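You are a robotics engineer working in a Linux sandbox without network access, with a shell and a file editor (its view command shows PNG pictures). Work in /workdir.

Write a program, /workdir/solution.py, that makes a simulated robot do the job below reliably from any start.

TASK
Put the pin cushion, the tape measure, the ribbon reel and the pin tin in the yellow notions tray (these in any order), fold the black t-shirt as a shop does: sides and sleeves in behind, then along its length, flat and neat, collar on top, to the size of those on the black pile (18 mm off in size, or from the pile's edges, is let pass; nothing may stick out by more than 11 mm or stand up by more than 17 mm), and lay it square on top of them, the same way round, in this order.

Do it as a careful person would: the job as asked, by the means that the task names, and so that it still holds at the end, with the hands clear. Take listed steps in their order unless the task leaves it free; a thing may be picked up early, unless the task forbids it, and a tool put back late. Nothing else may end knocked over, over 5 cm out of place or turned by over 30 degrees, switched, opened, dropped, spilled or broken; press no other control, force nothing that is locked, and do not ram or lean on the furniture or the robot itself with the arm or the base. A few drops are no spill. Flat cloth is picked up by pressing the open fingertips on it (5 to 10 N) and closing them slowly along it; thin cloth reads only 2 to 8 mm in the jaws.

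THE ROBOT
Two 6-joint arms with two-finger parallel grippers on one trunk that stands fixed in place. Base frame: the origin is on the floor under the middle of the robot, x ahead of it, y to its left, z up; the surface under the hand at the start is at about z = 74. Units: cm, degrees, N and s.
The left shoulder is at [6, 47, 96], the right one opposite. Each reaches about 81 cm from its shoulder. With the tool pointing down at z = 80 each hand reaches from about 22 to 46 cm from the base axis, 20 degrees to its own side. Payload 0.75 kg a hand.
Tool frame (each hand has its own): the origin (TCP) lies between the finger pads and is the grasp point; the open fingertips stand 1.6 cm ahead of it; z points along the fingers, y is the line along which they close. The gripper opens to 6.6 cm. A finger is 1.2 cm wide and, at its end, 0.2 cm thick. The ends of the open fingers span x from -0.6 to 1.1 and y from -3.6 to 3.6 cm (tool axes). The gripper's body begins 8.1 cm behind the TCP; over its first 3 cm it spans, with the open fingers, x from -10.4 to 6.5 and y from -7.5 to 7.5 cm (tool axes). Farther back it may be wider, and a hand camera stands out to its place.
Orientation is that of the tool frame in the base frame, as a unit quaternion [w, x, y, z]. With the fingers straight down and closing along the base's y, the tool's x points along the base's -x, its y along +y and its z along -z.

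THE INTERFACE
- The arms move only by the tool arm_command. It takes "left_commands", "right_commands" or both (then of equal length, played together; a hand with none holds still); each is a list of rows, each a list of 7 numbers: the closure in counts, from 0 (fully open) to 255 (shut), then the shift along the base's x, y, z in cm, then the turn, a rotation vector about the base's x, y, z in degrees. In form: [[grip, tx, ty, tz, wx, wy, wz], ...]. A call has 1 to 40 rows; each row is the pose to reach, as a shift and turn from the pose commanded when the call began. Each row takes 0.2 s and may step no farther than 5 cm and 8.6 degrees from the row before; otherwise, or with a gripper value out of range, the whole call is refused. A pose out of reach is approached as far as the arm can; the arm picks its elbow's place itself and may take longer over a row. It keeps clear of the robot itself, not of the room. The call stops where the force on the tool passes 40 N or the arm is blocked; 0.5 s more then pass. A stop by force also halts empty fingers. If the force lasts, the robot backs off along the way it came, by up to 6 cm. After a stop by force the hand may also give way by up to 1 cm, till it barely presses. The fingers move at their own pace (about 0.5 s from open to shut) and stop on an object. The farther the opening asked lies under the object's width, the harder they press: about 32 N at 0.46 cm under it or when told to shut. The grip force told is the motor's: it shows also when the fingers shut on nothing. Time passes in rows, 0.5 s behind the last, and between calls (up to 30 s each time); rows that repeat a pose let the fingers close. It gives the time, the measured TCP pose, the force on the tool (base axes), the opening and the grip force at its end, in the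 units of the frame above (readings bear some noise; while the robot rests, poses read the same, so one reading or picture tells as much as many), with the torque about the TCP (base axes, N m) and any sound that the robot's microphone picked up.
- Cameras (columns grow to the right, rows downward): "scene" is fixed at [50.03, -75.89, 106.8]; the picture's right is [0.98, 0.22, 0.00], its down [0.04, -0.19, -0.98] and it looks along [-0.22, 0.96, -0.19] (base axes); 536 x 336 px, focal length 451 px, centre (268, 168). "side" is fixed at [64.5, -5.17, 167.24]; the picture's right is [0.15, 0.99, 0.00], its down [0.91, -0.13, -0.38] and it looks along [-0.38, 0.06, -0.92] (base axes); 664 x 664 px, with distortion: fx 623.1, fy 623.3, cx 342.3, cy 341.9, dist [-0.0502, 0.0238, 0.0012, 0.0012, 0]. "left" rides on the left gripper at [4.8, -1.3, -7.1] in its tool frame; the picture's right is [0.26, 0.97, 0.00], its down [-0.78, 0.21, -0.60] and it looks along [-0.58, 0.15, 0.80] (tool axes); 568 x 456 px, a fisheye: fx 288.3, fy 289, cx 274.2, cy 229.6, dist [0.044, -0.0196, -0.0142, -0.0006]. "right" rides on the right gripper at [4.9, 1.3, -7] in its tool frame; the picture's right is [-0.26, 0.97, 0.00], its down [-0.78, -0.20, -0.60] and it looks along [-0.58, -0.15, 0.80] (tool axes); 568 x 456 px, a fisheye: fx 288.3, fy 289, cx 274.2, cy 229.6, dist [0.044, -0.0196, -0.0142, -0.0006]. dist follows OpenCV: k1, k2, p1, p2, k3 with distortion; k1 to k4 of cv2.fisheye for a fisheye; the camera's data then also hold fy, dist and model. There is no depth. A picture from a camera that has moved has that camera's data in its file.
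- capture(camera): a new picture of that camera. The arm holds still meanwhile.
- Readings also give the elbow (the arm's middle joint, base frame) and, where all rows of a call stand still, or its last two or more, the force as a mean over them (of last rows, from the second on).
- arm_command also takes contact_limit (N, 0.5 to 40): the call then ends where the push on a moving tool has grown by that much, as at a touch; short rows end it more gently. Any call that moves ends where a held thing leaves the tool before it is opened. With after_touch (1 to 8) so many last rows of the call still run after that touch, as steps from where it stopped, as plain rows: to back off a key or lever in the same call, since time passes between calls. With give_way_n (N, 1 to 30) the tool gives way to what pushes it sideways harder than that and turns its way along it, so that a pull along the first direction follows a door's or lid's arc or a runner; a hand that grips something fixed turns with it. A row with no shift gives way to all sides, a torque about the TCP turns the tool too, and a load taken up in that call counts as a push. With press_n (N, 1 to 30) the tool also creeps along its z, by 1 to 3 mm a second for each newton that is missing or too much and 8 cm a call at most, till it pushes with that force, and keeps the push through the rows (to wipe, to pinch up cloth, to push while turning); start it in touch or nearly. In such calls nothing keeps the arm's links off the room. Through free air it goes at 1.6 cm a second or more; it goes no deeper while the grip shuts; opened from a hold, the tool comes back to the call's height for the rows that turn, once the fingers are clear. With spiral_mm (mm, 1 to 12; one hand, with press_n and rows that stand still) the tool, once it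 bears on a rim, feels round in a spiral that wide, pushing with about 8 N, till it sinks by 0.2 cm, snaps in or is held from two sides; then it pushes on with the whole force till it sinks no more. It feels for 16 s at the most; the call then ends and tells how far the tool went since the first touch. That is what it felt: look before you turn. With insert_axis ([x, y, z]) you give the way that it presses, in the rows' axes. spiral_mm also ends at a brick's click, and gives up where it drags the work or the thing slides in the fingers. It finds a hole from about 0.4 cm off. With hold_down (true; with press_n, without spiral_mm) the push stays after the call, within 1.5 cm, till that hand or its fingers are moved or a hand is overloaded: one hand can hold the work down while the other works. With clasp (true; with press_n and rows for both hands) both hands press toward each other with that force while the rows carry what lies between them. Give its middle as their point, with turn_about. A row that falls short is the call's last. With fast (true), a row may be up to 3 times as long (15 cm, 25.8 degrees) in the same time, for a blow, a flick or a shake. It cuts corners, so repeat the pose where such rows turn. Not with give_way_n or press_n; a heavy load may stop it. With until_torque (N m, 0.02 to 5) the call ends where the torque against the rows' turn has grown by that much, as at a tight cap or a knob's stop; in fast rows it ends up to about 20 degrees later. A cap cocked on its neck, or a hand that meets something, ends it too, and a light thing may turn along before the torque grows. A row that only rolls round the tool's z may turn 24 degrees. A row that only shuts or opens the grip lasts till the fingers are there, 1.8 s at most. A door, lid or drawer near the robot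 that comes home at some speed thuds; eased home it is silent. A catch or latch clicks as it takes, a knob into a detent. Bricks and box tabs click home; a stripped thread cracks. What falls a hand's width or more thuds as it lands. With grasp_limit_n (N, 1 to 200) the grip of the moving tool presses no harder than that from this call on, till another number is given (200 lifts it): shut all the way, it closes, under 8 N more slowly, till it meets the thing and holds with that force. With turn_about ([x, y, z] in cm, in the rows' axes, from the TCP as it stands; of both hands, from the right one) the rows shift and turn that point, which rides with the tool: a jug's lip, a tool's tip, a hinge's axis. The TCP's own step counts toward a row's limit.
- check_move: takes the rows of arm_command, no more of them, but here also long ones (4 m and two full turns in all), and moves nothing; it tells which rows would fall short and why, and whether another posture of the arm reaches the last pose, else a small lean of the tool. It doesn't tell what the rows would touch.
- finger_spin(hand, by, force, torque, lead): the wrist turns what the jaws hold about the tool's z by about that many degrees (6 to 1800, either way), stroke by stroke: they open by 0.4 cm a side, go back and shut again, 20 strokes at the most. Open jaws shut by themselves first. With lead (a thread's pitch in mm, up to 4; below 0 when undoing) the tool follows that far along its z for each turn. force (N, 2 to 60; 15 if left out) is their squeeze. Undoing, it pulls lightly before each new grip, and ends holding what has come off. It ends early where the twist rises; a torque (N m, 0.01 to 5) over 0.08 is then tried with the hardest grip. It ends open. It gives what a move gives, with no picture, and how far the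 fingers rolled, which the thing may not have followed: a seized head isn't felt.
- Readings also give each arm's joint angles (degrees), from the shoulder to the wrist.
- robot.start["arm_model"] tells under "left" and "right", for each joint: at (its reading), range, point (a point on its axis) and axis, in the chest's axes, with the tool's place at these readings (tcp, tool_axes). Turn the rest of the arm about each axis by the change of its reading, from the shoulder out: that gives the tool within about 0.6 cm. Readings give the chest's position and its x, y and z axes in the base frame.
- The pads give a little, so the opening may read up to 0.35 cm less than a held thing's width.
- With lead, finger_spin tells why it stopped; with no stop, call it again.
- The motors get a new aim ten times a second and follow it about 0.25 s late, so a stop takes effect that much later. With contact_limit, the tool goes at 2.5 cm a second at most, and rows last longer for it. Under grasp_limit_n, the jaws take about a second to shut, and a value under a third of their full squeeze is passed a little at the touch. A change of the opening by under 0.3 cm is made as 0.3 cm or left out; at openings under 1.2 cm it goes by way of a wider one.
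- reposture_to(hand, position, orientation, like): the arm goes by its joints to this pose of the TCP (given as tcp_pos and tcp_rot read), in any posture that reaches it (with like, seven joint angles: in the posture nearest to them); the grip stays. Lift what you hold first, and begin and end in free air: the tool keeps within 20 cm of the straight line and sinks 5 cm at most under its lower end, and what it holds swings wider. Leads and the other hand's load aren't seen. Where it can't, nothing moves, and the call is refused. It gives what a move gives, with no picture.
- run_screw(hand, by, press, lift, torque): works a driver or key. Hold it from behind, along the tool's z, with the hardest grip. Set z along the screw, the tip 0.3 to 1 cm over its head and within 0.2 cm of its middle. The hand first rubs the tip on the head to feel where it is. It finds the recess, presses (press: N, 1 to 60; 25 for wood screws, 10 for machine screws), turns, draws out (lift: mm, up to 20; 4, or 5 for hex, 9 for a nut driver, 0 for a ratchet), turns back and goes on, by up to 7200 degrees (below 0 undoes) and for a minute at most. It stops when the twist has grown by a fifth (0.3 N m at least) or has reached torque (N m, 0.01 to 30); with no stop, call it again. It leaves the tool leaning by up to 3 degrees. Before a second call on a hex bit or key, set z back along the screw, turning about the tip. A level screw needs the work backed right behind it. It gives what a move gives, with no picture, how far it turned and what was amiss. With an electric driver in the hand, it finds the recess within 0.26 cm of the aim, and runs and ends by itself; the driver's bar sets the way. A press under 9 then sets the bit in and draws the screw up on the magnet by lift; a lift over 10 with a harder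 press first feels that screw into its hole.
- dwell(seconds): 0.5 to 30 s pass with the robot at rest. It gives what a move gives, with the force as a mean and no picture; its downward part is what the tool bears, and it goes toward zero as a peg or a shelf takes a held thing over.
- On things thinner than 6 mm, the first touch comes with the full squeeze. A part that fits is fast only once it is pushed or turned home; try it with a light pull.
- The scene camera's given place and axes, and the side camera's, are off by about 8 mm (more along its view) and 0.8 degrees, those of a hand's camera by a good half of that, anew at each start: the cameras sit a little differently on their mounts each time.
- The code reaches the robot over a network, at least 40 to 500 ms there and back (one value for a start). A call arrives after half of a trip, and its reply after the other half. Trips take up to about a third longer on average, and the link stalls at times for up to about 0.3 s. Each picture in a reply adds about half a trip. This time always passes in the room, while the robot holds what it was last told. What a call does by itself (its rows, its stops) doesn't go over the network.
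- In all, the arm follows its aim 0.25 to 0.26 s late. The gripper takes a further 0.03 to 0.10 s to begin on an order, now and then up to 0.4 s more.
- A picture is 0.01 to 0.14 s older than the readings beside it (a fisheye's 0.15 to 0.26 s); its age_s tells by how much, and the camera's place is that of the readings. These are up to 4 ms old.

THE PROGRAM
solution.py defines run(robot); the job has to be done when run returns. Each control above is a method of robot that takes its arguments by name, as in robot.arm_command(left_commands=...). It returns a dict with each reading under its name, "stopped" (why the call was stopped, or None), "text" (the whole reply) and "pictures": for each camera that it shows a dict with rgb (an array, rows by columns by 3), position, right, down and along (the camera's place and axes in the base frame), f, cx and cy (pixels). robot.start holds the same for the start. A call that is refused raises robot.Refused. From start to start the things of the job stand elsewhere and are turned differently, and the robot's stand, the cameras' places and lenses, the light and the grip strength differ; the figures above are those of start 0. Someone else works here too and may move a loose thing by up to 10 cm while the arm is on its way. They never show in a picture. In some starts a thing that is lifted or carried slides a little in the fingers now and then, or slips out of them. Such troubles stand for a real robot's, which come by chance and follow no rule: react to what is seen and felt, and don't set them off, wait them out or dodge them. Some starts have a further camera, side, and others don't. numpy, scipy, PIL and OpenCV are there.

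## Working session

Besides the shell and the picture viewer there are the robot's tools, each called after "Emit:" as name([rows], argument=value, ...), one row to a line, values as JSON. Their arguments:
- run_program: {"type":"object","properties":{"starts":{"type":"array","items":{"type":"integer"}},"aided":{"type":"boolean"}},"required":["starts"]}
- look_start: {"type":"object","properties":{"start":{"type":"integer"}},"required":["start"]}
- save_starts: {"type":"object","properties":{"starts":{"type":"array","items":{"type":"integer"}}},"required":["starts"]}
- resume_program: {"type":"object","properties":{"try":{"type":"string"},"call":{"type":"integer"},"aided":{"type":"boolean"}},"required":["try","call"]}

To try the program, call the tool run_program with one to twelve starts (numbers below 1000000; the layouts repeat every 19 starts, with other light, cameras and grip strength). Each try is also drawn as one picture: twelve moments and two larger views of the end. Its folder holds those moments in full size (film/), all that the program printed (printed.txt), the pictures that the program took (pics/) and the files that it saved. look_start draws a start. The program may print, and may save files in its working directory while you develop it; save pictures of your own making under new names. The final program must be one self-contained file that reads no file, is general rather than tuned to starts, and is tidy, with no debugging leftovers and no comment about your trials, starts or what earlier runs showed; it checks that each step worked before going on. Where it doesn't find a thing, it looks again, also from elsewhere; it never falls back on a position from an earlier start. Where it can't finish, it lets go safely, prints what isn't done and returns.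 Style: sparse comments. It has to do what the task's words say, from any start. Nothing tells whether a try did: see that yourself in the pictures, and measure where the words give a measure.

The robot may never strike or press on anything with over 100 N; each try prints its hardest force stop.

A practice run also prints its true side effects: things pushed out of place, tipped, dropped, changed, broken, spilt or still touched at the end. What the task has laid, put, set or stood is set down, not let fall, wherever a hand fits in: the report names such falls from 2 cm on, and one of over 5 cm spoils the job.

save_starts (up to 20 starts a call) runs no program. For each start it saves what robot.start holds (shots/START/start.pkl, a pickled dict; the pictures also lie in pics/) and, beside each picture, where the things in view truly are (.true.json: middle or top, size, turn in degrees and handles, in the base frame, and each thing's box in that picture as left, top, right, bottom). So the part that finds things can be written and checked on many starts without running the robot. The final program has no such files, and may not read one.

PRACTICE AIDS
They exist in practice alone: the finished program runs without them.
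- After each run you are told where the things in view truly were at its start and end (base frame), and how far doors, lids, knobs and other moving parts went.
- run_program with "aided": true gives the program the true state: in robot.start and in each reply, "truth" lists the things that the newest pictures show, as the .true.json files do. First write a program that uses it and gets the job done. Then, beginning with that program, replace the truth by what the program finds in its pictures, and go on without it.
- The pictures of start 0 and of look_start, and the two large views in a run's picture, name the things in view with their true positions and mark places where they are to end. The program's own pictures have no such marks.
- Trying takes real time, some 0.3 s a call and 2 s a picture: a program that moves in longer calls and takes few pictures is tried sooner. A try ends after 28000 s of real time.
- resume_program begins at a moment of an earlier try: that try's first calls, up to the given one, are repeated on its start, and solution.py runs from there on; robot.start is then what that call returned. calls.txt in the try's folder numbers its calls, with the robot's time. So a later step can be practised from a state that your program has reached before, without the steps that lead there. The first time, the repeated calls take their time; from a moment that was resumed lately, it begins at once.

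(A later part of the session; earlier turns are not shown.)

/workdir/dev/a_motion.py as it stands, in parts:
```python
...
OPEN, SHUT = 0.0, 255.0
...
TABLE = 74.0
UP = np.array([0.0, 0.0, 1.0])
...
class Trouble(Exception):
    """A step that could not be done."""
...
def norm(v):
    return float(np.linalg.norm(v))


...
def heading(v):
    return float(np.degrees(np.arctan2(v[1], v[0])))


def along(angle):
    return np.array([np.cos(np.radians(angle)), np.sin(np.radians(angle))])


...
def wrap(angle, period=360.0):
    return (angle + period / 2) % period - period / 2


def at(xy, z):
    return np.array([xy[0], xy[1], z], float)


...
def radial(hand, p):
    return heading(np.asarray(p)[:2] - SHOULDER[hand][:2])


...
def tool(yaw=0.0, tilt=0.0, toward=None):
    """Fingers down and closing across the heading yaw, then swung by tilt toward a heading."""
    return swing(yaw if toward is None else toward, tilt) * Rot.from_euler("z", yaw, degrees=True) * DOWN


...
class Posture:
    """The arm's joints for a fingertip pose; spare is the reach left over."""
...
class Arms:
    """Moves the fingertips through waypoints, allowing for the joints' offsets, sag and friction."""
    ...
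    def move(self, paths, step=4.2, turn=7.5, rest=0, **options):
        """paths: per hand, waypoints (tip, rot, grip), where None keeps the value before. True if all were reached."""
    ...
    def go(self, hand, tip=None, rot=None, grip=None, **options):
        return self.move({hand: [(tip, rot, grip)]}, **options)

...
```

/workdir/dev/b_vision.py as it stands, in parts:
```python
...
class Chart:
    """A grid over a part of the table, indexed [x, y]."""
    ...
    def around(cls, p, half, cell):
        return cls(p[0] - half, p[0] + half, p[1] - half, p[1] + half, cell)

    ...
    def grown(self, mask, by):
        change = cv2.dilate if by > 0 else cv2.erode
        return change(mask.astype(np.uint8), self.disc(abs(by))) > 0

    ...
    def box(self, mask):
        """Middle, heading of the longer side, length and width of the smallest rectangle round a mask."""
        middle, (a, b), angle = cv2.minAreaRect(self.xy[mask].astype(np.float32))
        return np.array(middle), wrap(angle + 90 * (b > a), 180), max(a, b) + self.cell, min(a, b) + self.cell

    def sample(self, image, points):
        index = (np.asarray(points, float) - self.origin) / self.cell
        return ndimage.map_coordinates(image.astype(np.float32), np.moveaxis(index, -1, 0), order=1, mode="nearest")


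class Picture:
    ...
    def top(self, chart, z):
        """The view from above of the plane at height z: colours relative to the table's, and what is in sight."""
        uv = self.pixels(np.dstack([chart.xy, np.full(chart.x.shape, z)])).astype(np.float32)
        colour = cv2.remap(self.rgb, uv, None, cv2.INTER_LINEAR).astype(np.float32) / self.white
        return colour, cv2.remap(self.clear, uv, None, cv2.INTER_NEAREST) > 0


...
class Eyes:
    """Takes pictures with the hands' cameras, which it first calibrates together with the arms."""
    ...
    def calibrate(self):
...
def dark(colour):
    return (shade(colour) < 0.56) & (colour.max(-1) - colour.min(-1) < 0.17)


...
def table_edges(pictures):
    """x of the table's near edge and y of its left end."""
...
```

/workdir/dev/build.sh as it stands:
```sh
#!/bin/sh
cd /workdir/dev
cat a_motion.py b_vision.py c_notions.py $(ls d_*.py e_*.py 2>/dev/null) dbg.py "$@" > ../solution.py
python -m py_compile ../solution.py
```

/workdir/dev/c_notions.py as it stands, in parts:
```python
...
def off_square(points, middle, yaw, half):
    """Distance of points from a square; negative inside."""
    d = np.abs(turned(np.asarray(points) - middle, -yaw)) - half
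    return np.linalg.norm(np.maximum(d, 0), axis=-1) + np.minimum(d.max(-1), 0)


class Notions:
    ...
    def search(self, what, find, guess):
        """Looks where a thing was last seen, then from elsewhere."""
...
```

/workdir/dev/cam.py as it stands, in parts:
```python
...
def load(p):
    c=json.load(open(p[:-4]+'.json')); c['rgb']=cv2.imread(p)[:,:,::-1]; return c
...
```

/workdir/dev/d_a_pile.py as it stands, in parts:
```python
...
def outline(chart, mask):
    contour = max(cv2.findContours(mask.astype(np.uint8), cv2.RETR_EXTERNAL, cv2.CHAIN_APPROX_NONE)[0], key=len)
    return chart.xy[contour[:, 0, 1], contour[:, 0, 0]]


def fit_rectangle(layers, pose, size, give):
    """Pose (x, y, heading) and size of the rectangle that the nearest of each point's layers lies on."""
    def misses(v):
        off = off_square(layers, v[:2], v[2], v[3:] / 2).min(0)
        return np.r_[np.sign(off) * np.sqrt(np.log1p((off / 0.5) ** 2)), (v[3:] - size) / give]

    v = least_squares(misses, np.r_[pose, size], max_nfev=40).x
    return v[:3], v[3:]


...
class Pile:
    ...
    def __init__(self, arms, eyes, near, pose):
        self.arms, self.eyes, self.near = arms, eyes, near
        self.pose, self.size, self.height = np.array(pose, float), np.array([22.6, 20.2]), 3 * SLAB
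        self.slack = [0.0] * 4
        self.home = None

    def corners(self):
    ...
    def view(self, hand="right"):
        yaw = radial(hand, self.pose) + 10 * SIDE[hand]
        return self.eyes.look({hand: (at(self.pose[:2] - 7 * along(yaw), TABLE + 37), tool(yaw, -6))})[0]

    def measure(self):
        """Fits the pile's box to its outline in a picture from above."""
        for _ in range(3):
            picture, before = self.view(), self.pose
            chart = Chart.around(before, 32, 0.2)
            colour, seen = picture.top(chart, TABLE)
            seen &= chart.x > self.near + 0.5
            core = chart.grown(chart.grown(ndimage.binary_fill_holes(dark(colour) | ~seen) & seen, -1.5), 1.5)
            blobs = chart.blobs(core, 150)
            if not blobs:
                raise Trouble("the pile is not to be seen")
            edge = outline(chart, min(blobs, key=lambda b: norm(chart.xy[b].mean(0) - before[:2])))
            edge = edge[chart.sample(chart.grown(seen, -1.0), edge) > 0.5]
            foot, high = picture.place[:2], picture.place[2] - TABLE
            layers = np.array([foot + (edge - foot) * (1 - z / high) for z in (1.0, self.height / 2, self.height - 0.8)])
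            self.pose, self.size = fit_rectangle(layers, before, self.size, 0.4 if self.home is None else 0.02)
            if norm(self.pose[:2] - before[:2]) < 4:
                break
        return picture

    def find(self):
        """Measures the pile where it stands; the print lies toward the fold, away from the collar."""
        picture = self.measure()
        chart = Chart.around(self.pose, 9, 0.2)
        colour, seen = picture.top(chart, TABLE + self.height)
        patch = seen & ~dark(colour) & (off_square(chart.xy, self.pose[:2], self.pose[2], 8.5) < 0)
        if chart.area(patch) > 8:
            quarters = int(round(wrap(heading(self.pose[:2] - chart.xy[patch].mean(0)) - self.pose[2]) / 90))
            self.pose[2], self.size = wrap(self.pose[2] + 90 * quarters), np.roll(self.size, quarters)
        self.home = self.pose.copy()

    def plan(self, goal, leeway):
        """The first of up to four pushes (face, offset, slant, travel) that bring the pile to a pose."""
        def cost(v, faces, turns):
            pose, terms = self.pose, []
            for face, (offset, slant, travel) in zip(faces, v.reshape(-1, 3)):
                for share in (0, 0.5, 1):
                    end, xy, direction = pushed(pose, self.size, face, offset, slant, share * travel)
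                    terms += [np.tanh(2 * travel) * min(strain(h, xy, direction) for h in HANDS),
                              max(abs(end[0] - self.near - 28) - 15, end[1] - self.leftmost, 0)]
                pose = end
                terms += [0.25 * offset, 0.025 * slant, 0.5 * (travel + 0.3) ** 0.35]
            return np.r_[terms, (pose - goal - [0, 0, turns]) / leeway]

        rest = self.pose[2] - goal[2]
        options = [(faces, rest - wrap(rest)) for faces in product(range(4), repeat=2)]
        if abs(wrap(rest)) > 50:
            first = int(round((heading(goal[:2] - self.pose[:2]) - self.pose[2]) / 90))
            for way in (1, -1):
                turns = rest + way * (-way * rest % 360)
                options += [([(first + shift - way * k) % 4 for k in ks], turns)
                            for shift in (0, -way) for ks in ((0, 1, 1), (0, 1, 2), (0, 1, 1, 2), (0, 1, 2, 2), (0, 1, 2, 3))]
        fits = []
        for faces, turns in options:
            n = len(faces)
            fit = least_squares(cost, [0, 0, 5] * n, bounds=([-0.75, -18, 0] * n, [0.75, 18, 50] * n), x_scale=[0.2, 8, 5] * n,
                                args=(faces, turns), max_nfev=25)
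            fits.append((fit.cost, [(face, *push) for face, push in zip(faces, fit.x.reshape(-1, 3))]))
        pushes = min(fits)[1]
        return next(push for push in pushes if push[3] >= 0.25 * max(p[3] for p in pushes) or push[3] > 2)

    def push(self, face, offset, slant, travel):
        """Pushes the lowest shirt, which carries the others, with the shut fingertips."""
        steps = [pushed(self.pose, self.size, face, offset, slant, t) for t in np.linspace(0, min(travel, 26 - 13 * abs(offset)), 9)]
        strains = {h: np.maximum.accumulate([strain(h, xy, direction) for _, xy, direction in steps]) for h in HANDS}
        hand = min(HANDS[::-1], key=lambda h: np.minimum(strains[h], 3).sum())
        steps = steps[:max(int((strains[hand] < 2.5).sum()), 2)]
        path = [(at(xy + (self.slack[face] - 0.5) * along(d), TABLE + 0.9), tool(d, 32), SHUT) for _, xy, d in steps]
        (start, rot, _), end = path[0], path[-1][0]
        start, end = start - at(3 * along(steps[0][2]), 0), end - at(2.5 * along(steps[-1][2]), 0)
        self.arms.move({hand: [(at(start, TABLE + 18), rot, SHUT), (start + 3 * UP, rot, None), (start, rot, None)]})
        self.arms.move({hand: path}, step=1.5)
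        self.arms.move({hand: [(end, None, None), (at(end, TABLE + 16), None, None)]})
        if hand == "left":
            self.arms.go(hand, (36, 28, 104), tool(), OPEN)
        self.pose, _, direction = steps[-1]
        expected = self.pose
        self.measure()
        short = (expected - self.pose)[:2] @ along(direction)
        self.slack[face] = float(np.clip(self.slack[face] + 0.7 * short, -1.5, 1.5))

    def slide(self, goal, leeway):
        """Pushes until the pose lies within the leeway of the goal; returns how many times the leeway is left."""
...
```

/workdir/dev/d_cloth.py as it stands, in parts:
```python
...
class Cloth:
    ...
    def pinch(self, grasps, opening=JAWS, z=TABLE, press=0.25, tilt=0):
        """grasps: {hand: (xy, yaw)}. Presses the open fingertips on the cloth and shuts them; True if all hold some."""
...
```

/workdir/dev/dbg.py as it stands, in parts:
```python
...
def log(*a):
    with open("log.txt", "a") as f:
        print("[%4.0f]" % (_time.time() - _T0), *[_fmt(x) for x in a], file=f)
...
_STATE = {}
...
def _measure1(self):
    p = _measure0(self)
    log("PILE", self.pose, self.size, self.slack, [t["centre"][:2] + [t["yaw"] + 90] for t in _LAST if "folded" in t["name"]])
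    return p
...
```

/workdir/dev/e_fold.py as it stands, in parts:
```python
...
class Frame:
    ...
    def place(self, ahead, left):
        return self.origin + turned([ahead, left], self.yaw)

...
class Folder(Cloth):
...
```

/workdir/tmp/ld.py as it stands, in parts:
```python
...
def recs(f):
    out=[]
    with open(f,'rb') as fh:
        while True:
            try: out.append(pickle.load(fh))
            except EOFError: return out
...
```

```bash
cd /workdir; grep -A2 "#191" runs/029_start12/log.txt | grep TEXT | cut -c1-500; python - <<'E'
import re
s=open('dev/d_a_pile.py').read()
a=s.index('    def measure(self):'); b=s.index('    def plan(self')
s=s[:a]+'''    def measure(self):
        """Fits the pile's box to its outline in a picture from above; returns the middle of the print on top."""
        for _ in range(3):
            picture, before = self.view(), self.pose
            chart = Chart.around(before, 32, 0.2)
            colour, seen = picture.top(chart, TABLE)
            seen &= chart.x > self.near + 0.5
            for pose, half in self.beside:
                seen &= off_square(chart.xy, pose[:2], pose[2], half) > 1.5
            core = chart.grown(chart.grown(ndimage.binary_fill_holes(dark(colour) | ~seen) & seen, -1.5), 1.5)
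            blobs = chart.blobs(core, 150)
            if not blobs:
                raise Trouble("the pile is not to be seen")
            blob = min(blobs, key=lambda b: norm(chart.xy[b].mean(0) - before[:2]))
            edge = outline(chart, blob)
            edge = edge[chart.sample(chart.grown(seen, -1.0), edge) > 0.5]
            foot, high = picture.place[:2], picture.place[2] - TABLE
            layers = np.array([foot + (edge - foot) * (1 - z / high) for z in (1.0, self.height / 2, self.height - 0.8)])
            patch = chart.xy[chart.grown(blob, -1.5) & seen & ~dark(colour)]
            patch = foot + (patch - foot) * (1 - self.height / high)
            middle, yaw, *_ = chart.box(blob)
            axis = before[2] + wrap(long_axis(patch) - before[2], 180) if len(patch) > 200 else before[2]
            guess = np.r_[foot + (middle - foot) * (1 - self.height / 2 / high), axis + wrap(yaw - axis, 90)]
            self.pose, self.size = fit_rectangle(layers, guess, self.size, 0.4 if self.home is None else 0.02)
            if norm(self.pose[:2] - before[:2]) < 4:
                break
        return patch.mean(0) if len(patch) > 200 else None

    def find(self):
        """Measures the pile where it stands; the print lies toward the fold, away from the collar."""
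        patch = self.measure()
        if patch is not None and (patch - self.pose[:2]) @ along(self.pose[2]) > 0:
            self.pose[2] = wrap(self.pose[2] + 180)
        self.home = self.pose.copy()

'''+s[b:]
s=s.replace('''def fit_rectangle(''','''def long_axis(points):
    return heading(np.linalg.eigh(np.cov(points.T))[1][:, -1])


def fit_rectangle(''')
s=s.replace("        self.home = None\n","        self.home, self.beside = None, []\n")
a=s.index('        path = [(at(xy + (self.slack'); b=s.index('        if hand == "left":')
s=s[:a]+'''        flip = 180 * (abs(wrap(steps[len(steps) // 2][2] - radial(hand, steps[0][1]))) > 100)
        path = [(at(xy + (self.slack[face] - 0.5) * along(d), TABLE + PZ), tool(d + flip, PT, d), SHUT) for _, xy, d in steps]
        start, rot = path[0][0] - at(3.5 * along(steps[0][2]), 0), path[0][1]
        if self.arms.move({hand: [(at(start, TABLE + 18), rot, SHUT), (start + 3 * UP, rot, None), (start, rot, None)]}):
            self.arms.move({hand: path}, step=1.4)
        end = self.arms.aim[hand][0] - at(2.5 * along(steps[-1][2]), -0.3)
        self.arms.move({hand: [(end, None, None), (at(end, TABLE + 17), None, None)]})
'''+s[b:]
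open('dev/d_a_pile.py','w').write(s)
s=open('dev/dbg.py').read()
s=s.replace('''[t["centre"][:2] + [t["yaw"] + 90] for t in _LAST if "folded" in t["name"]])''','''[t["centre"][:2] + [t["yaw"] + 90] for t in sorted(_LAST, key=lambda t: t.get("centre", [0] * 3)[2]) if "folded" in t["name"]])''')
open('dev/dbg.py','w').write(s)
E
cat > dev/exp22.py <<'E'

PZ, PT = 1.2, 20

def run(robot):
    arms = _STATE["arms"] = Arms(robot)
    eyes = _STATE["eyes"] = Eyes(arms)
    pictures = eyes.calibrate()
    near, left_end = table_edges(pictures)
    c = _STATE["cloth"] = Folder(arms, eyes, pictures, near)
    pile = _STATE["pile"] = c.pile
    log("table", near, left_end, "pile", pile.pose, "heap", c.heap)
    arms.go("left", (30, 45, 108), tool(0))
    c.pinch({"right": (c.heap, 0)}, z=TABLE + 1)
    arms.move({"right": [(at(c.heap, 112), None, None), ((40, 22, 112), tool(60, 60), None), ((40, 22, 90), None, None)]})
    arms.go("right", grip=OPEN)
    arms.go("right", (34, -10, 112), tool(20))
    pile.find()
    log("THERE", pile.slide(np.array([max(near + 17, 46), -17, -135.]), np.array([3, 2, 12])))
    log("BACK", pile.slide(pile.home, np.array([1, 1, 4])))
E
dev/build.sh exp22.py
```

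```text
[ 375] TEXT ['left hand out of reach, approached as far as the arm can: row 18 (row 18: joint 6 at its end (1 is at the shoulder); short by 0.9 cm and 1.0 degrees)', 'stops so far: 2, the hardest at 40 N']
```

```bash
cd /workdir; python - <<'E'
exec(open('tmp/ld.py').read())
for n,before,rows,rep,sent,grip in recs('runs/029_start12/moves.pkl'):
    if n>=178 and n<=193 and 'left' in rows[0]:
        print(n,rep['left_joint angles'],np.round(Posture('left',*sent['left']).angles))
import pickle
st=pickle.load(open('shots/0/start.pkl','rb'))
for j in st['arm_model']['left']['joints'] if 'joints' in st['arm_model']['left'] else st['arm_model']['left'].items(): print(str(j)[:300])
E
```

```text
182 [41.1, 59.0, 0.0, 49.7, -0.2, 69.5, -98.2] [-41.  70.  39.   0.  69.  98.]
183 [39.6, 40.9, 0.0, 67.4, -0.1, 70.2, 96.2] [-40.  50.  55.   0.  70. -97.]
184 [51.7, 16.8, 0.0, 53.0, -0.1, 108.5, 35.6] [-52.  27.  40.   0. 109. -36.]
188 [51.7, 16.8, 0.0, 52.9, -0.1, 108.6, 35.6] [-52.  27.  40.   0. 109. -36.]
191 [19.3, 25.6, 0.0, 128.7, 84.6, 22.6, -175.3] [ -19.   38.  117.  -91.   22. -178.]
192 [19.6, 28.9, 0.0, 124.6, 85.1, 22.5, -175.4] [-20.  40. 114. -85.  22. 176.]
193 [34.0, 50.5, 0.0, 38.0, 36.4, 41.0, -79.9] [-34.  61.  25. -37.  41.  80.]
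('at', [40.47, 6.99, 0.0, 89.5, -0.03, 84.36, 40.27])
('range', [[-175.0, 175.0], [-104.0, 70.0], [0.0, 0.0], [2.0, 178.0], [-175.0, 175.0], [-105.0, 126.0], [-175.0, 175.0]])
('point', [[6.0, 47.0, -4.81], [6.0, 47.0, 0.0], [6.0, 47.0, 0.0], [13.27, 40.79, 29.05], [28.39, 27.89, 26.79], [35.95, 21.45, 25.66], [35.83, 21.55, 15.19]])
('axis', [[0.0, 0.0, -1.0], [0.6491, 0.7607, 0.0], [0.0, 0.0, 0.0], [0.6491, 0.7607, 0.0], [-0.7558, 0.645, 0.113], [0.6492, 0.7607, 0.0006], [0.0108, -0.01, 0.9999]])
('slides', [False, False, False, False, False, False, False])
('tcp', [35.74, 21.64, 5.69])
('tool_axes', [[-0.9999, 0.0028, 0.01], [0.0029, 0.9999, 0.01], [-0.01, 0.01, -0.9999]])
```

Emit:
run_program(starts=[0,5,8,9,13,16], aided=true)

```text
start 0: the program ran to its end; ended at 460 s after 195 calls; force stops 19, the hardest at 48 N; side effects: fold pile was pushed out of place; fold pile was pushed out of place; fold pile was pushed out of place; picture: runs/030_start0/film.png
truly, at the start (base frame, cm): pin cushion middle [36.3, 24.5, 75.6], turned -104.0 degrees; yellow notions tray top [52.1, 22.6, 74.4], turned 93.0 degrees; tape measure middle [40.9, 1.6, 75.0], turned 3.0 degrees; ribbon reel middle [35.2, 12.5, 75.1], turned 147.0 degrees; pin tin middle [33.7, 4.4, 75.0], turned -103.0 degrees; black t-shirt middle [47.1, -18.7, 77.0], its own corners (two of the hem, then the upper outer ends) [[39.0, -18.8, 74.2], [46.7, -21.8, 74.4], [48.2, -27.3, 74.1], [39.4, -11.6, 74.1]], the middle of its top edge [57.3, -18.5, 74.9], 18% lying open; notions tray middle [52.1, 22.6, 75.5], turned -87.0 degrees
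truly, at the end (base frame, cm): pin cushion middle [36.3, 24.5, 75.6], turned -104.0 degrees; yellow notions tray top [52.1, 22.6, 74.4], turned 93.0 degrees; tape measure middle [40.9, 1.6, 75.0], turned 3.0 degrees; ribbon reel middle [35.2, 12.5, 75.1], turned 147.0 degrees; pin tin middle [33.7, 4.4, 75.0], turned -103.0 degrees; black t-shirt middle [42.9, 26.6, 78.5], its own corners (two of the hem, then the upper outer ends) [[47.4, 21.4, 74.5], [43.8, 24.9, 79.0], [47.9, 25.8, 74.5], [44.9, 25.3, 74.8]], the middle of its top edge [43.7, 32.3, 75.8], 15% lying open; folded black t-shirt middle [44.0, -57.2, 76.1], turned -137.0 degrees; folded black t-shirt middle [47.6, -46.8, 77.6], turned -126.0 degrees; folded black t-shirt middle [42.6, -65.3, 75.0], turned -142.0 degrees

start 5: the program crashed; ended at 242 s after 95 calls; force stops 2, the hardest at 40 N; side effects: fold pile was pushed out of place; fold pile was pushed out of place; picture: runs/030_start5/film.png
truly, at the start (base frame, cm): pin cushion middle [45.0, 22.1, 75.6], turned -80.0 degrees; yellow notions tray top [63.4, 12.6, 74.4], turned 55.0 degrees; tape measure middle [39.1, 6.8, 75.0], turned -4.0 degrees; ribbon reel middle [46.8, 8.5, 75.1], turned -94.0 degrees; pin tin middle [33.8, 14.9, 75.0], turned -98.0 degrees; black t-shirt middle [63.2, -24.0, 77.0], its own corners (two of the hem, then the upper outer ends) [[55.1, -24.2, 74.2], [62.9, -27.1, 74.4], [64.4, -32.6, 74.1], [55.4, -17.0, 74.1]], the middle of its top edge [73.4, -23.6, 74.9], 18% lying open
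truly, at the end (base frame, cm): pin cushion middle [45.0, 22.1, 75.6], turned -80.0 degrees; yellow notions tray top [63.4, 12.6, 74.4], turned 55.0 degrees; tape measure middle [39.1, 6.8, 75.0], turned -4.0 degrees; ribbon reel middle [46.8, 8.5, 75.1], turned -94.0 degrees; pin tin middle [33.8, 14.9, 75.0], turned -98.0 degrees; black t-shirt middle [40.8, 25.2, 77.9], its own corners (two of the hem, then the upper outer ends) [[45.4, 17.8, 74.2], [43.1, 22.4, 77.1], [47.3, 22.2, 76.8], [35.8, 25.1, 74.1]], the middle of its top edge [47.2, 28.4, 74.2], 15% lying open; folded black t-shirt middle [46.7, -44.5, 79.2], turned -153.0 degrees; folded black t-shirt middle [46.8, -44.5, 77.1], turned -147.0 degrees; folded black t-shirt middle [43.8, -40.0, 75.0], turned -151.0 degrees; notions tray middle [63.4, 12.6, 75.5], turned -125.0 degrees
Traceback (most recent call last):
  File "solution.py", line 1255, in run
    log("BACK", pile.slide(pile.home, np.array([1, 1, 4])))
                ~~~~~~~~~~^^^^^^^^^^^^^^^^^^^^^^^^^^^^^^^^
  File "solution.py", line 877, in slide
    self.push(*self.plan(goal, leeway))
    ~~~~~~~~~^^^^^^^^^^^^^^^^^^^^^^^^^^
  File "solution.py", line 1235, in _push1
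    _push0(self, *a)
    ~~~~~~^^^^^^^^^^
  File "solution.py", line 867, in push
    self.measure()
    ~~~~~~~~~~~~^^
  File "solution.py", line 1230, in _measure1
    p = _measure0(self)
  File "solution.py", line 797, in measure
    raise Trouble("the pile is not to be seen")
<run_path>.Trouble: the pile is not to be seen

start 8: the program ran to its end; ended at 208 s after 80 calls; force stops 1, the hardest at 40 N; side effects: none; picture: runs/030_start8/film.png
truly, at the start (base frame, cm): pin cushion middle [44.6, 26.8, 75.6], turned -107.0 degrees; yellow notions tray top [62.7, 12.9, 74.4], turned 95.0 degrees; tape measure middle [45.6, 9.7, 75.0], turned -17.0 degrees; ribbon reel middle [42.0, 18.3, 75.1], turned 62.0 degrees; pin tin middle [42.6, 0.4, 75.0], turned -133.0 degrees; black t-shirt middle [57.2, -29.6, 77.0], its own corners (two of the hem, then the upper outer ends) [[49.5, -27.4, 74.2], [56.0, -32.5, 74.4], [55.8, -38.2, 74.1], [52.0, -20.5, 74.1]], the middle of its top edge [67.1, -32.4, 74.9], 18% lying open; notions tray middle [62.7, 12.9, 75.5], turned -85.0 degrees
truly, at the end (base frame, cm): pin cushion middle [44.6, 26.8, 75.6], turned -107.0 degrees; yellow notions tray top [62.7, 12.9, 74.4], turned 95.0 degrees; tape measure middle [45.6, 9.7, 75.0], turned -17.0 degrees; ribbon reel middle [42.0, 18.3, 75.1], turned 62.0 degrees; pin tin middle [42.8, 1.6, 75.0], turned -131.0 degrees; black t-shirt middle [40.2, 25.9, 77.8], its own corners (two of the hem, then the upper outer ends) [[38.8, 20.8, 74.2], [42.2, 24.8, 78.7], [47.2, 19.5, 74.1], [38.6, 25.7, 74.1]], the middle of its top edge [46.8, 27.6, 75.8], 14% lying open; folded black t-shirt middle [59.2, -59.4, 79.2], turned -108.0 degrees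; folded black t-shirt middle [59.2, -60.4, 77.1], turned -105.0 degrees; folded black t-shirt middle [58.2, -62.4, 75.0], turned -102.0 degrees; notions tray middle [62.7, 12.9, 75.5], turned -85.0 degrees

start 9: the program ran to its end; ended at 319 s after 151 calls; force stops 8, the hardest at 44 N; side effects: none; picture: runs/030_start9/film.png
truly, at the start (base frame, cm): pin cushion middle [41.3, 40.4, 75.6], turned -104.0 degrees; yellow notions tray top [55.1, 25.2, 74.4], turned 81.0 degrees; tape measure middle [31.7, 29.1, 75.0], turned 3.0 degrees; ribbon reel middle [33.3, 37.9, 75.1], turned -85.0 degrees; pin tin middle [30.8, 16.8, 75.0], turned -103.0 degrees; black t-shirt middle [55.9, -15.3, 77.0], its own corners (two of the hem, then the upper outer ends) [[47.9, -16.1, 74.2], [55.8, -18.4, 74.4], [57.8, -23.7, 74.1], [47.6, -8.9, 74.1]], the middle of its top edge [66.0, -14.1, 74.9], 18% lying open; notions tray middle [55.1, 25.2, 75.5], turned -99.0 degrees
truly, at the end (base frame, cm): pin cushion middle [41.3, 40.4, 75.6], turned -104.0 degrees; yellow notions tray top [55.1, 25.2, 74.4], turned 81.0 degrees; tape measure middle [31.7, 29.1, 75.0], turned 3.0 degrees; ribbon reel middle [33.3, 37.9, 75.1], turned -85.0 degrees; pin tin middle [30.8, 16.8, 75.0], turned -103.0 degrees; black t-shirt middle [39.6, 25.9, 77.6], its own corners (two of the hem, then the upper outer ends) [[47.9, 18.8, 75.8], [44.0, 24.5, 76.7], [46.9, 29.8, 76.7], [37.5, 24.4, 74.1]], the middle of its top edge [43.0, 30.8, 74.2], 16% lying open; folded black t-shirt middle [57.7, -41.7, 79.2], turned -115.0 degrees; folded black t-shirt middle [56.7, -41.2, 77.1], turned -113.0 degrees; notions tray middle [55.1, 25.2, 75.5], turned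 -99.0 degrees; folded black t-shirt middle [59.7, -43.0, 75.0], turned -118.0 degrees

start 13: the program ran to its end; ended at 322 s after 130 calls; force stops 0; side effects: fold pile was pushed out of place; picture: runs/030_start13/film.png
truly, at the start (base frame, cm): pin cushion middle [40.3, 33.8, 75.6], turned -57.0 degrees; yellow notions tray top [58.3, 31.2, 74.4], turned 60.0 degrees; tape measure middle [31.0, 11.4, 75.0], turned 10.0 degrees; ribbon reel middle [38.6, 25.3, 75.1], turned -100.0 degrees; pin tin middle [31.3, 23.6, 75.0], turned -66.0 degrees; black t-shirt middle [58.3, -16.3, 77.0], its own corners (two of the hem, then the upper outer ends) [[51.2, -12.6, 74.2], [56.6, -18.9, 74.4], [55.3, -24.4, 74.1], [54.8, -6.4, 74.1]], the middle of its top edge [67.5, -20.8, 74.9], 18% lying open; notions tray middle [58.3, 31.2, 75.5], turned -120.0 degrees
truly, at the end (base frame, cm): pin cushion middle [40.3, 33.8, 75.6], turned -57.0 degrees; yellow notions tray top [58.3, 31.2, 74.4], turned 60.0 degrees; tape measure middle [31.0, 11.4, 75.0], turned 10.0 degrees; ribbon reel middle [38.6, 25.3, 75.1], turned -100.0 degrees; pin tin middle [31.3, 23.6, 75.0], turned -66.0 degrees; black t-shirt middle [40.7, 24.5, 79.2], its own corners (two of the hem, then the upper outer ends) [[41.6, 14.5, 74.2], [39.8, 20.8, 78.8], [47.8, 18.9, 74.1], [39.4, 27.8, 75.2]], the middle of its top edge [48.8, 24.3, 74.1], 13% lying open; folded black t-shirt middle [52.5, -53.5, 79.2], turned -72.0 degrees; folded black t-shirt middle [53.7, -53.2, 77.1], turned -71.0 degrees; folded black t-shirt middle [48.5, -53.8, 75.0], turned -84.0 degrees; notions tray middle [58.3, 31.2, 75.5], turned -120.0 degrees

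start 16: the program ran to its end; ended at 408 s after 141 calls; force stops 0; side effects: none; picture: runs/030_start16/film.png
truly, at the start (base frame, cm): pin cushion middle [51.0, 27.4, 75.6], turned -80.0 degrees; yellow notions tray top [68.5, 17.7, 74.4], turned 123.0 degrees; tape measure middle [45.3, 17.7, 75.0], turned -6.0 degrees; ribbon reel middle [40.3, 31.6, 75.1], turned -85.0 degrees; pin tin middle [47.5, 10.4, 75.0], turned -79.0 degrees; black t-shirt middle [57.8, -22.8, 77.0], its own corners (two of the hem, then the upper outer ends) [[50.5, -19.6, 74.2], [56.3, -25.5, 74.4], [55.3, -31.1, 74.1], [53.7, -13.2, 74.1]], the middle of its top edge [67.2, -26.8, 74.9], 18% lying open
truly, at the end (base frame, cm): pin cushion middle [51.0, 27.4, 75.6], turned -80.0 degrees; yellow notions tray top [68.5, 17.7, 74.4], turned 123.0 degrees; tape measure middle [45.3, 17.7, 75.0], turned -6.0 degrees; ribbon reel middle [40.3, 31.6, 75.1], turned -85.0 degrees; pin tin middle [47.5, 10.4, 75.0], turned -79.0 degrees; black t-shirt middle [42.0, 24.3, 78.1], its own corners (two of the hem, then the upper outer ends) [[41.2, 16.6, 74.1], [40.7, 22.5, 75.4], [46.8, 20.3, 75.6], [38.8, 28.9, 75.4]], the middle of its top edge [46.5, 23.7, 74.4], 15% lying open; folded black t-shirt middle [63.3, -53.2, 79.2], turned -115.0 degrees; folded black t-shirt middle [63.1, -53.6, 77.1], turned -123.0 degrees; folded black t-shirt middle [62.7, -53.7, 75.0], turned -124.0 degrees
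```

```bash
cd /workdir; cat > tmp/pl.py <<'E'
import re,sys,ast,numpy as np
for r in sys.argv[1:]:
    print('==',r); mv=[]
    for l in open(f'runs/{r}/log.txt'):
        if ' PUSH ' in l:
            a=ast.literal_eval(l.split('PUSH ')[1].split(' expect')[0]); mv=[]; push=a
        elif 'tilt' in l and ' w 0.0' in l:
            m=re.search(r't=\S+ (\w) \d+ to (\[.*?\]) tilt (\d+) err (\[.*?\]) F (\[.*?\])',l); mv.append((m[1],int(m[3]),ast.literal_eval(m[4])[2],'STOP' if 'stopped' in l else 'NOK' if 'NOTOK' in l else ''))
        elif ' PILE ' in l:
            v=ast.literal_eval('['+re.sub(r'\] \[','], [',l.split('PILE ')[1].strip())+']')
            T=np.array(v[3]); p=np.array(v[0])
            rel=' '.join('%.1f,%.1f,%d'%(*(t-T[-1])[:2],((t-T[-1])[2]+180)%360-180) for t in T[:-1]) if len(T) else ''
            print(('f%d %5.2f %3d %4.1f '%tuple(push) if 'push' in dir() and push else '')+''.join('%s%d/%.1f%s '%m for m in mv[:2]),'| %.0f %.0f %.0f'%tuple(p),'e',('%.1f,%.1f,%d'%(*(p-T[-1])[:2],((p-T[-1])[2]+180)%360-180) if len(T) else ''),'|',rel)
            push=None; mv=[]
        elif 'THERE' in l or 'BACK' in l: print(l[7:].strip())
E
python tmp/pl.py 030_start8 030_start13 030_start16 030_start5; python tmp/pl.py 030_start9 | head -14;  python tmp/pl.py 030_start0 | head -10
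```

```text
== 030_start8
 | 58 -60 -17 e -0.6,-0.6,0 | 0.7,-0.6,-2 0.0,-1.2,1
f1 -0.59   8 28.0 r22/0.2 r15/1.1  | 53 -44 34 e -0.2,-1.2,-2 | 2.7,-1.4,-7 0.3,-0.4,1
f1  0.75   4  9.9 r19/0.3 r19/0.3  | 52 -36 -22 e -1.4,-2.9,-1 | 0.5,-4.7,4 0.0,-0.8,2
f2  0.68   4 23.7 r7/0.4 r19/0.3  | 49 -27 -70 e -0.4,-0.6,0 | -3.0,-3.1,3 -0.4,-0.5,2
f2  0.75   8  9.2 r19/0.8 r17/1.4STOP  | 51 -19 -107 e -0.6,-1.4,5 | -5.2,-0.7,6 -0.7,0.0,2
f3  0.75   4  4.8 r10/0.1 r19/-0.1  | 46 -17 -133 e -1.1,-1.1,4 | -3.1,-0.3,16 -0.3,0.1,3
THERE 0.27
f0 -0.73  -1  4.7 l30/0.6 l23/-0.1  | 44 -21 -114 e -0.4,-0.5,2 | -3.0,0.5,8 -0.3,0.1,3
f0 -0.24  -4 47.1 r7/-0.1 r19/0.6  | 43 -43 -73 e -0.4,-0.1,-3 | -2.6,-0.3,4 -0.3,-0.4,2
f0 -0.28  -4 24.5 r19/-0.1 r15/-0.2  | 56 -60 -21 e -1.1,-1.1,0 | -1.2,-2.6,5 0.0,-0.7,3
f0 -0.43   5  2.0 r12/-0.2 r17/-0.1  | 58 -60 -15 e -1.1,-0.9,2 | -1.0,-3.0,6 0.0,-1.0,3
BACK 0.42
== 030_start13
 | 47 -55 10 e -1.3,-0.9,-1 | 1.1,0.7,-2 0.7,0.0,1
f1  0.21   5 20.9 r19/-0.0 r19/0.6  | 50 -40 -45 e -2.9,-2.4,0 | -1.7,-2.7,8 -0.1,-0.4,1
f2  0.39   9 25.3 r20/0.2 r17/0.7  | 47 -27 -112 e -4.5,-1.1,18 | -5.1,-1.0,22 -0.3,0.1,2
f2  0.01   8  8.0 r19/-0.1 r19/0.1  | 54 -18 -142 e -0.8,-0.7,-3 | -4.4,-0.2,22 -0.3,0.2,1
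f1  0.42 -18  3.8 r21/0.3 r20/0.8  | 56 -22 -152 e -0.8,-0.7,-4 | -5.2,1.2,28 -0.5,0.2,2
f3 -0.50  18 11.2 r24/-0.0 r19/0.0  | 47 -16 -132 e -1.2,-1.2,2 | -2.9,-1.9,24 0.0,-0.2,1
THERE 0.86
f0 -0.62   0 24.6 l31/0.2 l40/1.3  | 44 -29 -84 e -1.2,-0.5,1 | -0.8,2.4,3 0.6,-0.4,2
f0 -0.22  -6 18.3 r20/0.0 r19/0.6  | 51 -43 -38 e -1.6,-0.8,0 | -4.9,3.6,-8 0.2,0.2,1
f3 -0.43  -5 13.7 r17/-0.1 r19/0.6  | 44 -52 -38 e -5.9,0.5,-54 | -6.4,3.3,-31 0.3,0.3,2
f0 -0.75 -14  5.8 r11/-0.1 r16/-0.2  | 48 -53 -27 e -6.0,-0.6,-55 | -6.9,2.3,-30 0.2,0.0,2
f3 -0.75  -1  4.8 r19/-0.1 r19/0.6  | 45 -55 21 e -8.1,-1.3,-28 | -7.1,0.0,-30 -0.1,0.0,2
f0  0.75   6  1.4 r14/-0.2 r10/-0.3  | 49 -55 67 e -6.1,-0.7,26 | -6.9,1.5,-30 0.0,0.0,2
f1  0.75   4  5.5 r8/0.2 r19/-0.1  | 50 -51 -3 e -1.7,0.0,-9 | -5.8,1.3,-17 0.5,0.3,4
f3 -0.26  -5  3.5 r19/-0.1 r19/0.2  | 49 -57 0 e -1.8,0.2,-11 | -5.8,1.2,-17 0.5,0.2,4
f2 -0.68  -3  2.1 r2/0.1 r17/0.1  | 47 -58 19 e -1.6,-0.6,-1 | -4.8,1.5,-21 1.1,0.1,1
f1  0.58  -1  2.4 r19/-0.1 r19/-0.0  | 44 -54 3 e -5.0,-1.0,-4 | -4.6,-0.3,-12 1.2,0.5,2
f0 -0.17  -5  2.8 r10/-0.4 r15/-0.3  | 46 -54 5 e -5.7,-1.4,-6 | -4.5,-0.3,-12 1.2,0.5,2
f3 -0.50   0  1.4 r19/-0.2 r19/0.2  | 47 -55 11 e -5.4,-1.8,-7 | -4.0,-0.3,-12 1.2,0.3,1
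BACK 0.6
== 030_start16
 | 61 -55 -29 e -0.5,-1.0,0 | 0.7,-0.1,-2 -0.1,-0.3,1
f1  0.75  18  8.9 r19/-0.1 r19/-0.2  | 67 -50 -85 e -0.5,-0.8,-1 | -0.6,-1.5,9 0.0,-0.7,1
f0  0.53 -18 19.2 r33/0.1 r25/1.1  | 61 -68 -103 e -0.8,-0.6,0 | -0.4,2.1,7 -1.3,0.2,0
f2 -0.14  -3 41.6 r25/0.1 r20/-0.4  | 61 -42 -75 e -0.8,-0.8,-1 | -0.5,-1.0,5 -0.2,-0.9,1
f2 -0.08  18 24.6 r19/-0.0 r19/-0.1  | 61 -23 -126 e -0.3,-0.7,0 | -0.6,0.1,4 -0.6,0.0,1
f3  0.75  18  3.5 r17/0.0 r19/-0.3  | 59 -19 -149 e 0.0,-0.7,-2 | -0.7,0.0,6 -0.7,-0.2,3
f1  0.47 -18  5.6 r30/-0.2 r25/0.5  | 60 -24 -154 e 0.0,-0.7,-3 | -0.7,0.1,5 -0.8,-0.1,2
f3 -0.38   9 10.4 r28/0.1 r22/-0.2  | 53 -17 -135 e -0.3,-0.9,0 | 0.0,-0.8,5 -0.2,-0.7,3
THERE 0.65
f1  0.65 -14 27.4 r22/0.0 r20/1.1  | 55 -33 -183 e -0.4,-0.4,1 | -0.5,1.3,10 -0.7,0.4,3
f1 -0.75 -11 11.9 r19/-0.1 r18/-0.2  | 60 -40 -123 e -1.6,-0.7,-7 | -2.2,0.7,1 -1.1,-0.4,-5
f0 -0.62 -18 15.0 r15/0.1 r19/-0.0  | 61 -46 -89 e -0.8,-0.6,-1 | -2.5,-0.2,-2 -1.7,-0.4,-7
f0 -0.75 -18  7.6 r19/0.0 r19/-0.0  | 65 -54 -47 e -1.6,-1.6,-4 | -1.8,-1.6,-2 -0.6,-1.2,-8
f0 -0.75 -18  1.2 r19/-0.1 r19/-0.2  | 66 -54 -41 e -1.2,-1.6,-1 | -1.7,-1.7,-2 -0.5,-1.2,-7
f3 -0.75 -18  7.5 r20/0.2 r15/-0.1  | 66 -55 -32 e -0.8,-1.2,-1 | -1.3,-1.1,-5 -0.3,-0.7,-8
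f3 -0.67 -18  7.1 r18/-0.2 r19/0.5  | 63 -61 7 e -0.8,-1.2,-4 | 0.1,-1.0,-10 0.8,-0.8,-9
f1  0.39  18  8.3 r18/0.2 r19/0.5  | 64 -54 -33 e -1.1,-1.1,-6 | -0.9,-0.9,-9 -0.2,-0.7,-9
f3 -0.52 -12  4.6 r17/-0.0 r19/0.3  | 62 -57 -12 e -0.8,-1.2,-5 | -0.2,-1.4,-11 0.2,-1.5,-9
f1  0.75  18  3.0 r19/-0.1 r19/-0.1  | 63 -54 -31 e -1.0,-1.2,-6 | -0.7,-0.9,-8 -0.3,-0.9,-7
f3 -0.38 -15  3.6 r17/0.2 r20/-0.2  | 62 -57 -12 e -0.8,-1.1,-4 | -0.4,-1.2,-10 0.0,-1.2,-9
f1  0.66  18  3.6 r19/0.0 r19/0.2  | 63 -54 -34 e -0.9,-1.0,-6 | -0.7,-0.7,-8 -0.3,-0.7,-7
f3 -0.45 -15  2.3 r16/0.1 r19/0.5  | 62 -56 -23 e -0.8,-1.0,-4 | -0.4,-0.3,-10 -0.1,-0.4,-8
f1  0.41  17  1.7 r19/-0.0 r19/0.0  | 62 -54 -30 e -0.9,-0.9,-5 | -0.6,-0.5,-9 -0.2,-0.4,-8
BACK 1.44
== 030_start5
 | 60 -62 -13 e -0.7,-0.2,0 | 0.8,-0.9,-2 0.1,-1.6,1
f1 -0.57  11 31.6 r26/0.2 r15/1.0  | 54 -44 32 e -0.4,-0.7,-1 | 2.6,-1.7,-7 0.5,-0.3,1
f1  0.75   5  8.8 r19/0.3 r20/0.2  | 53 -37 -18 e -0.9,-0.7,0 | 0.8,-5.7,9 0.0,-0.9,2
f2  0.56  10 23.4 r6/0.8 r19/0.9  | 46 -29 -110 e -1.4,-1.9,2 | -5.9,-3.1,20 -0.6,0.0,2
f2 -0.05   9  9.8 r19/0.4 r19/0.7  | 48 -17 -105 e -1.4,-2.5,1 | -5.2,-3.9,20 -1.0,0.0,2
f3  0.75   6  3.6 r11/0.4 r19/0.2  | 43 -16 -99 e -4.6,-2.5,25 | -5.5,-3.2,28 0.4,-0.4,6
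f1  0.75   5  4.7 r19/0.4 r19/0.4  | 52 -17 -153 e -0.6,-0.0,-3 | -5.5,-0.8,28 -0.2,-0.4,6
f1 -0.75 -11  3.0 r19/0.2 r19/0.6  | 53 -19 -141 e -0.6,-0.1,-3 | -5.7,-2.1,28 0.2,-0.4,6
f3 -0.29  18  6.9 r21/0.4 r19/0.3  | 48 -16 -132 e -1.0,-0.7,5 | -3.8,-3.6,32 0.2,-0.3,7
THERE 0.84
f0 -0.69   7 10.6 l31/0.4 l33/-0.5  | 45 -26 -103 e -0.8,-0.1,1 | -1.2,0.4,14 -0.5,0.1,6
f0 -0.16  -9 43.4 r15/0.3 r19/1.0STOP  | 46 -44 -63 e -0.8,0.1,0 | -2.9,4.5,2 0.0,0.0,5
== 030_start9
 | 57 -42 -27 e -0.3,-0.4,0 | 0.6,0.0,-1 -0.2,-0.4,1
f3  0.14   4  7.8 r16/0.5 r15/0.4  | 53 -49 -38 e -0.1,-0.2,-1 | 0.8,-0.1,-2 0.1,-0.1,1
f2  0.26   8 36.6 r8/0.3 r19/0.9  | 45 -36 -105 e -1.1,-4.7,7 | -0.1,-7.4,24 -0.5,-0.3,2
f2 -0.12  14 17.8 r19/0.9 r19/1.2STOP  | 46 -32 -105 e -1.0,-3.7,3 | -0.9,-7.7,22 -0.9,-0.3,1
f2 -0.04  11 13.1 r19/1.1STOP r20/-0.1  | 46 -32 -105 e -1.1,-4.0,3 | -1.0,-7.6,22 -0.9,-0.3,1
f2 -0.05  11 13.4 r19/1.1STOP r20/-0.3  | 46 -32 -105 e -1.0,-3.8,2 | -1.0,-7.6,21 -0.8,-0.3,1
f2 -0.06  11 13.3 r19/1.1 r19/1.2STOP  | 47 -32 -105 e -1.2,-4.2,0 | -2.1,-7.7,18 -1.1,-0.3,1
f2 -0.08  10 13.2 r19/1.1STOP r20/0.1  | 47 -33 -106 e -1.4,-4.3,-1 | -2.1,-7.6,18 -1.2,-0.3,1
f2 -0.10  10 13.4 r20/1.1STOP r20/-0.2  | 47 -33 -106 e -1.3,-4.3,0 | -2.1,-7.7,18 -1.2,-0.3,1
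f2 -0.10  10 13.6 r19/1.0 r19/1.1STOP  | 48 -32 -105 e -1.2,-4.3,0 | -1.9,-7.7,18 -1.2,-0.3,1
f2 -0.09  10 13.0 r19/1.0 r19/1.1STOP  | 48 -32 -104 e -1.2,-4.3,0 | -1.8,-7.7,19 -1.3,-0.3,1
f2 -0.10   9 12.6 r19/1.1 r19/1.1  | 51 -22 -107 e -1.3,-3.8,0 | -2.3,-7.0,18 -1.0,-0.2,1
f3  0.73  -9  7.0 r9/0.5 r19/0.9  | 48 -21 -119 e -2.9,-4.8,4 | -4.8,-5.7,18 -0.2,0.0,2
== 030_start0
 | 44 -61 -17 e -0.5,-0.3,-1 | 0.7,-0.7,-2 0.0,-1.4,1
f1  0.62   4  4.4 r19/0.3 r20/0.6  | 46 -57 -37 e -0.6,-0.2,0 | 0.1,-0.9,3 -0.2,-0.4,1
f2  0.42  -3 45.0 r10/0.1 r20/1.0  | 40 -43 -93 e -0.6,-3.0,1 | -0.3,-6.5,23 -0.9,-0.1,1
f2  0.03  11 26.8 r19/1.2 r15/1.4STOP  | 43 -29 -113 e -1.9,-3.4,3 | -3.5,-5.8,23 -0.6,0.0,2
f2 -0.09  18 12.5 r19/1.2STOP r19/0.0  | 43 -29 -113 e -1.9,-3.4,4 | -3.5,-5.7,23 -0.6,0.0,2
f2 -0.08  18 12.6 r19/1.0STOP r19/-0.1  | 43 -29 -113 e -2.0,-3.3,3 | -3.5,-5.7,23 -0.6,0.0,2
f2 -0.08  18 12.5 r19/1.2STOP r20/-0.2  | 43 -29 -113 e -1.9,-3.3,4 | -3.5,-5.6,23 -0.5,0.1,2
f2 -0.08  18 12.5 r19/1.2STOP r20/-0.1  | 43 -29 -113 e -1.9,-3.3,3 | -3.5,-5.7,22 -0.6,0.0,1
f2 -0.08  18 12.4 r19/1.2STOP r21/-0.1  | 43 -29 -112 e -1.9,-3.4,3 | -3.4,-5.7,22 -0.5,0.0,2
```

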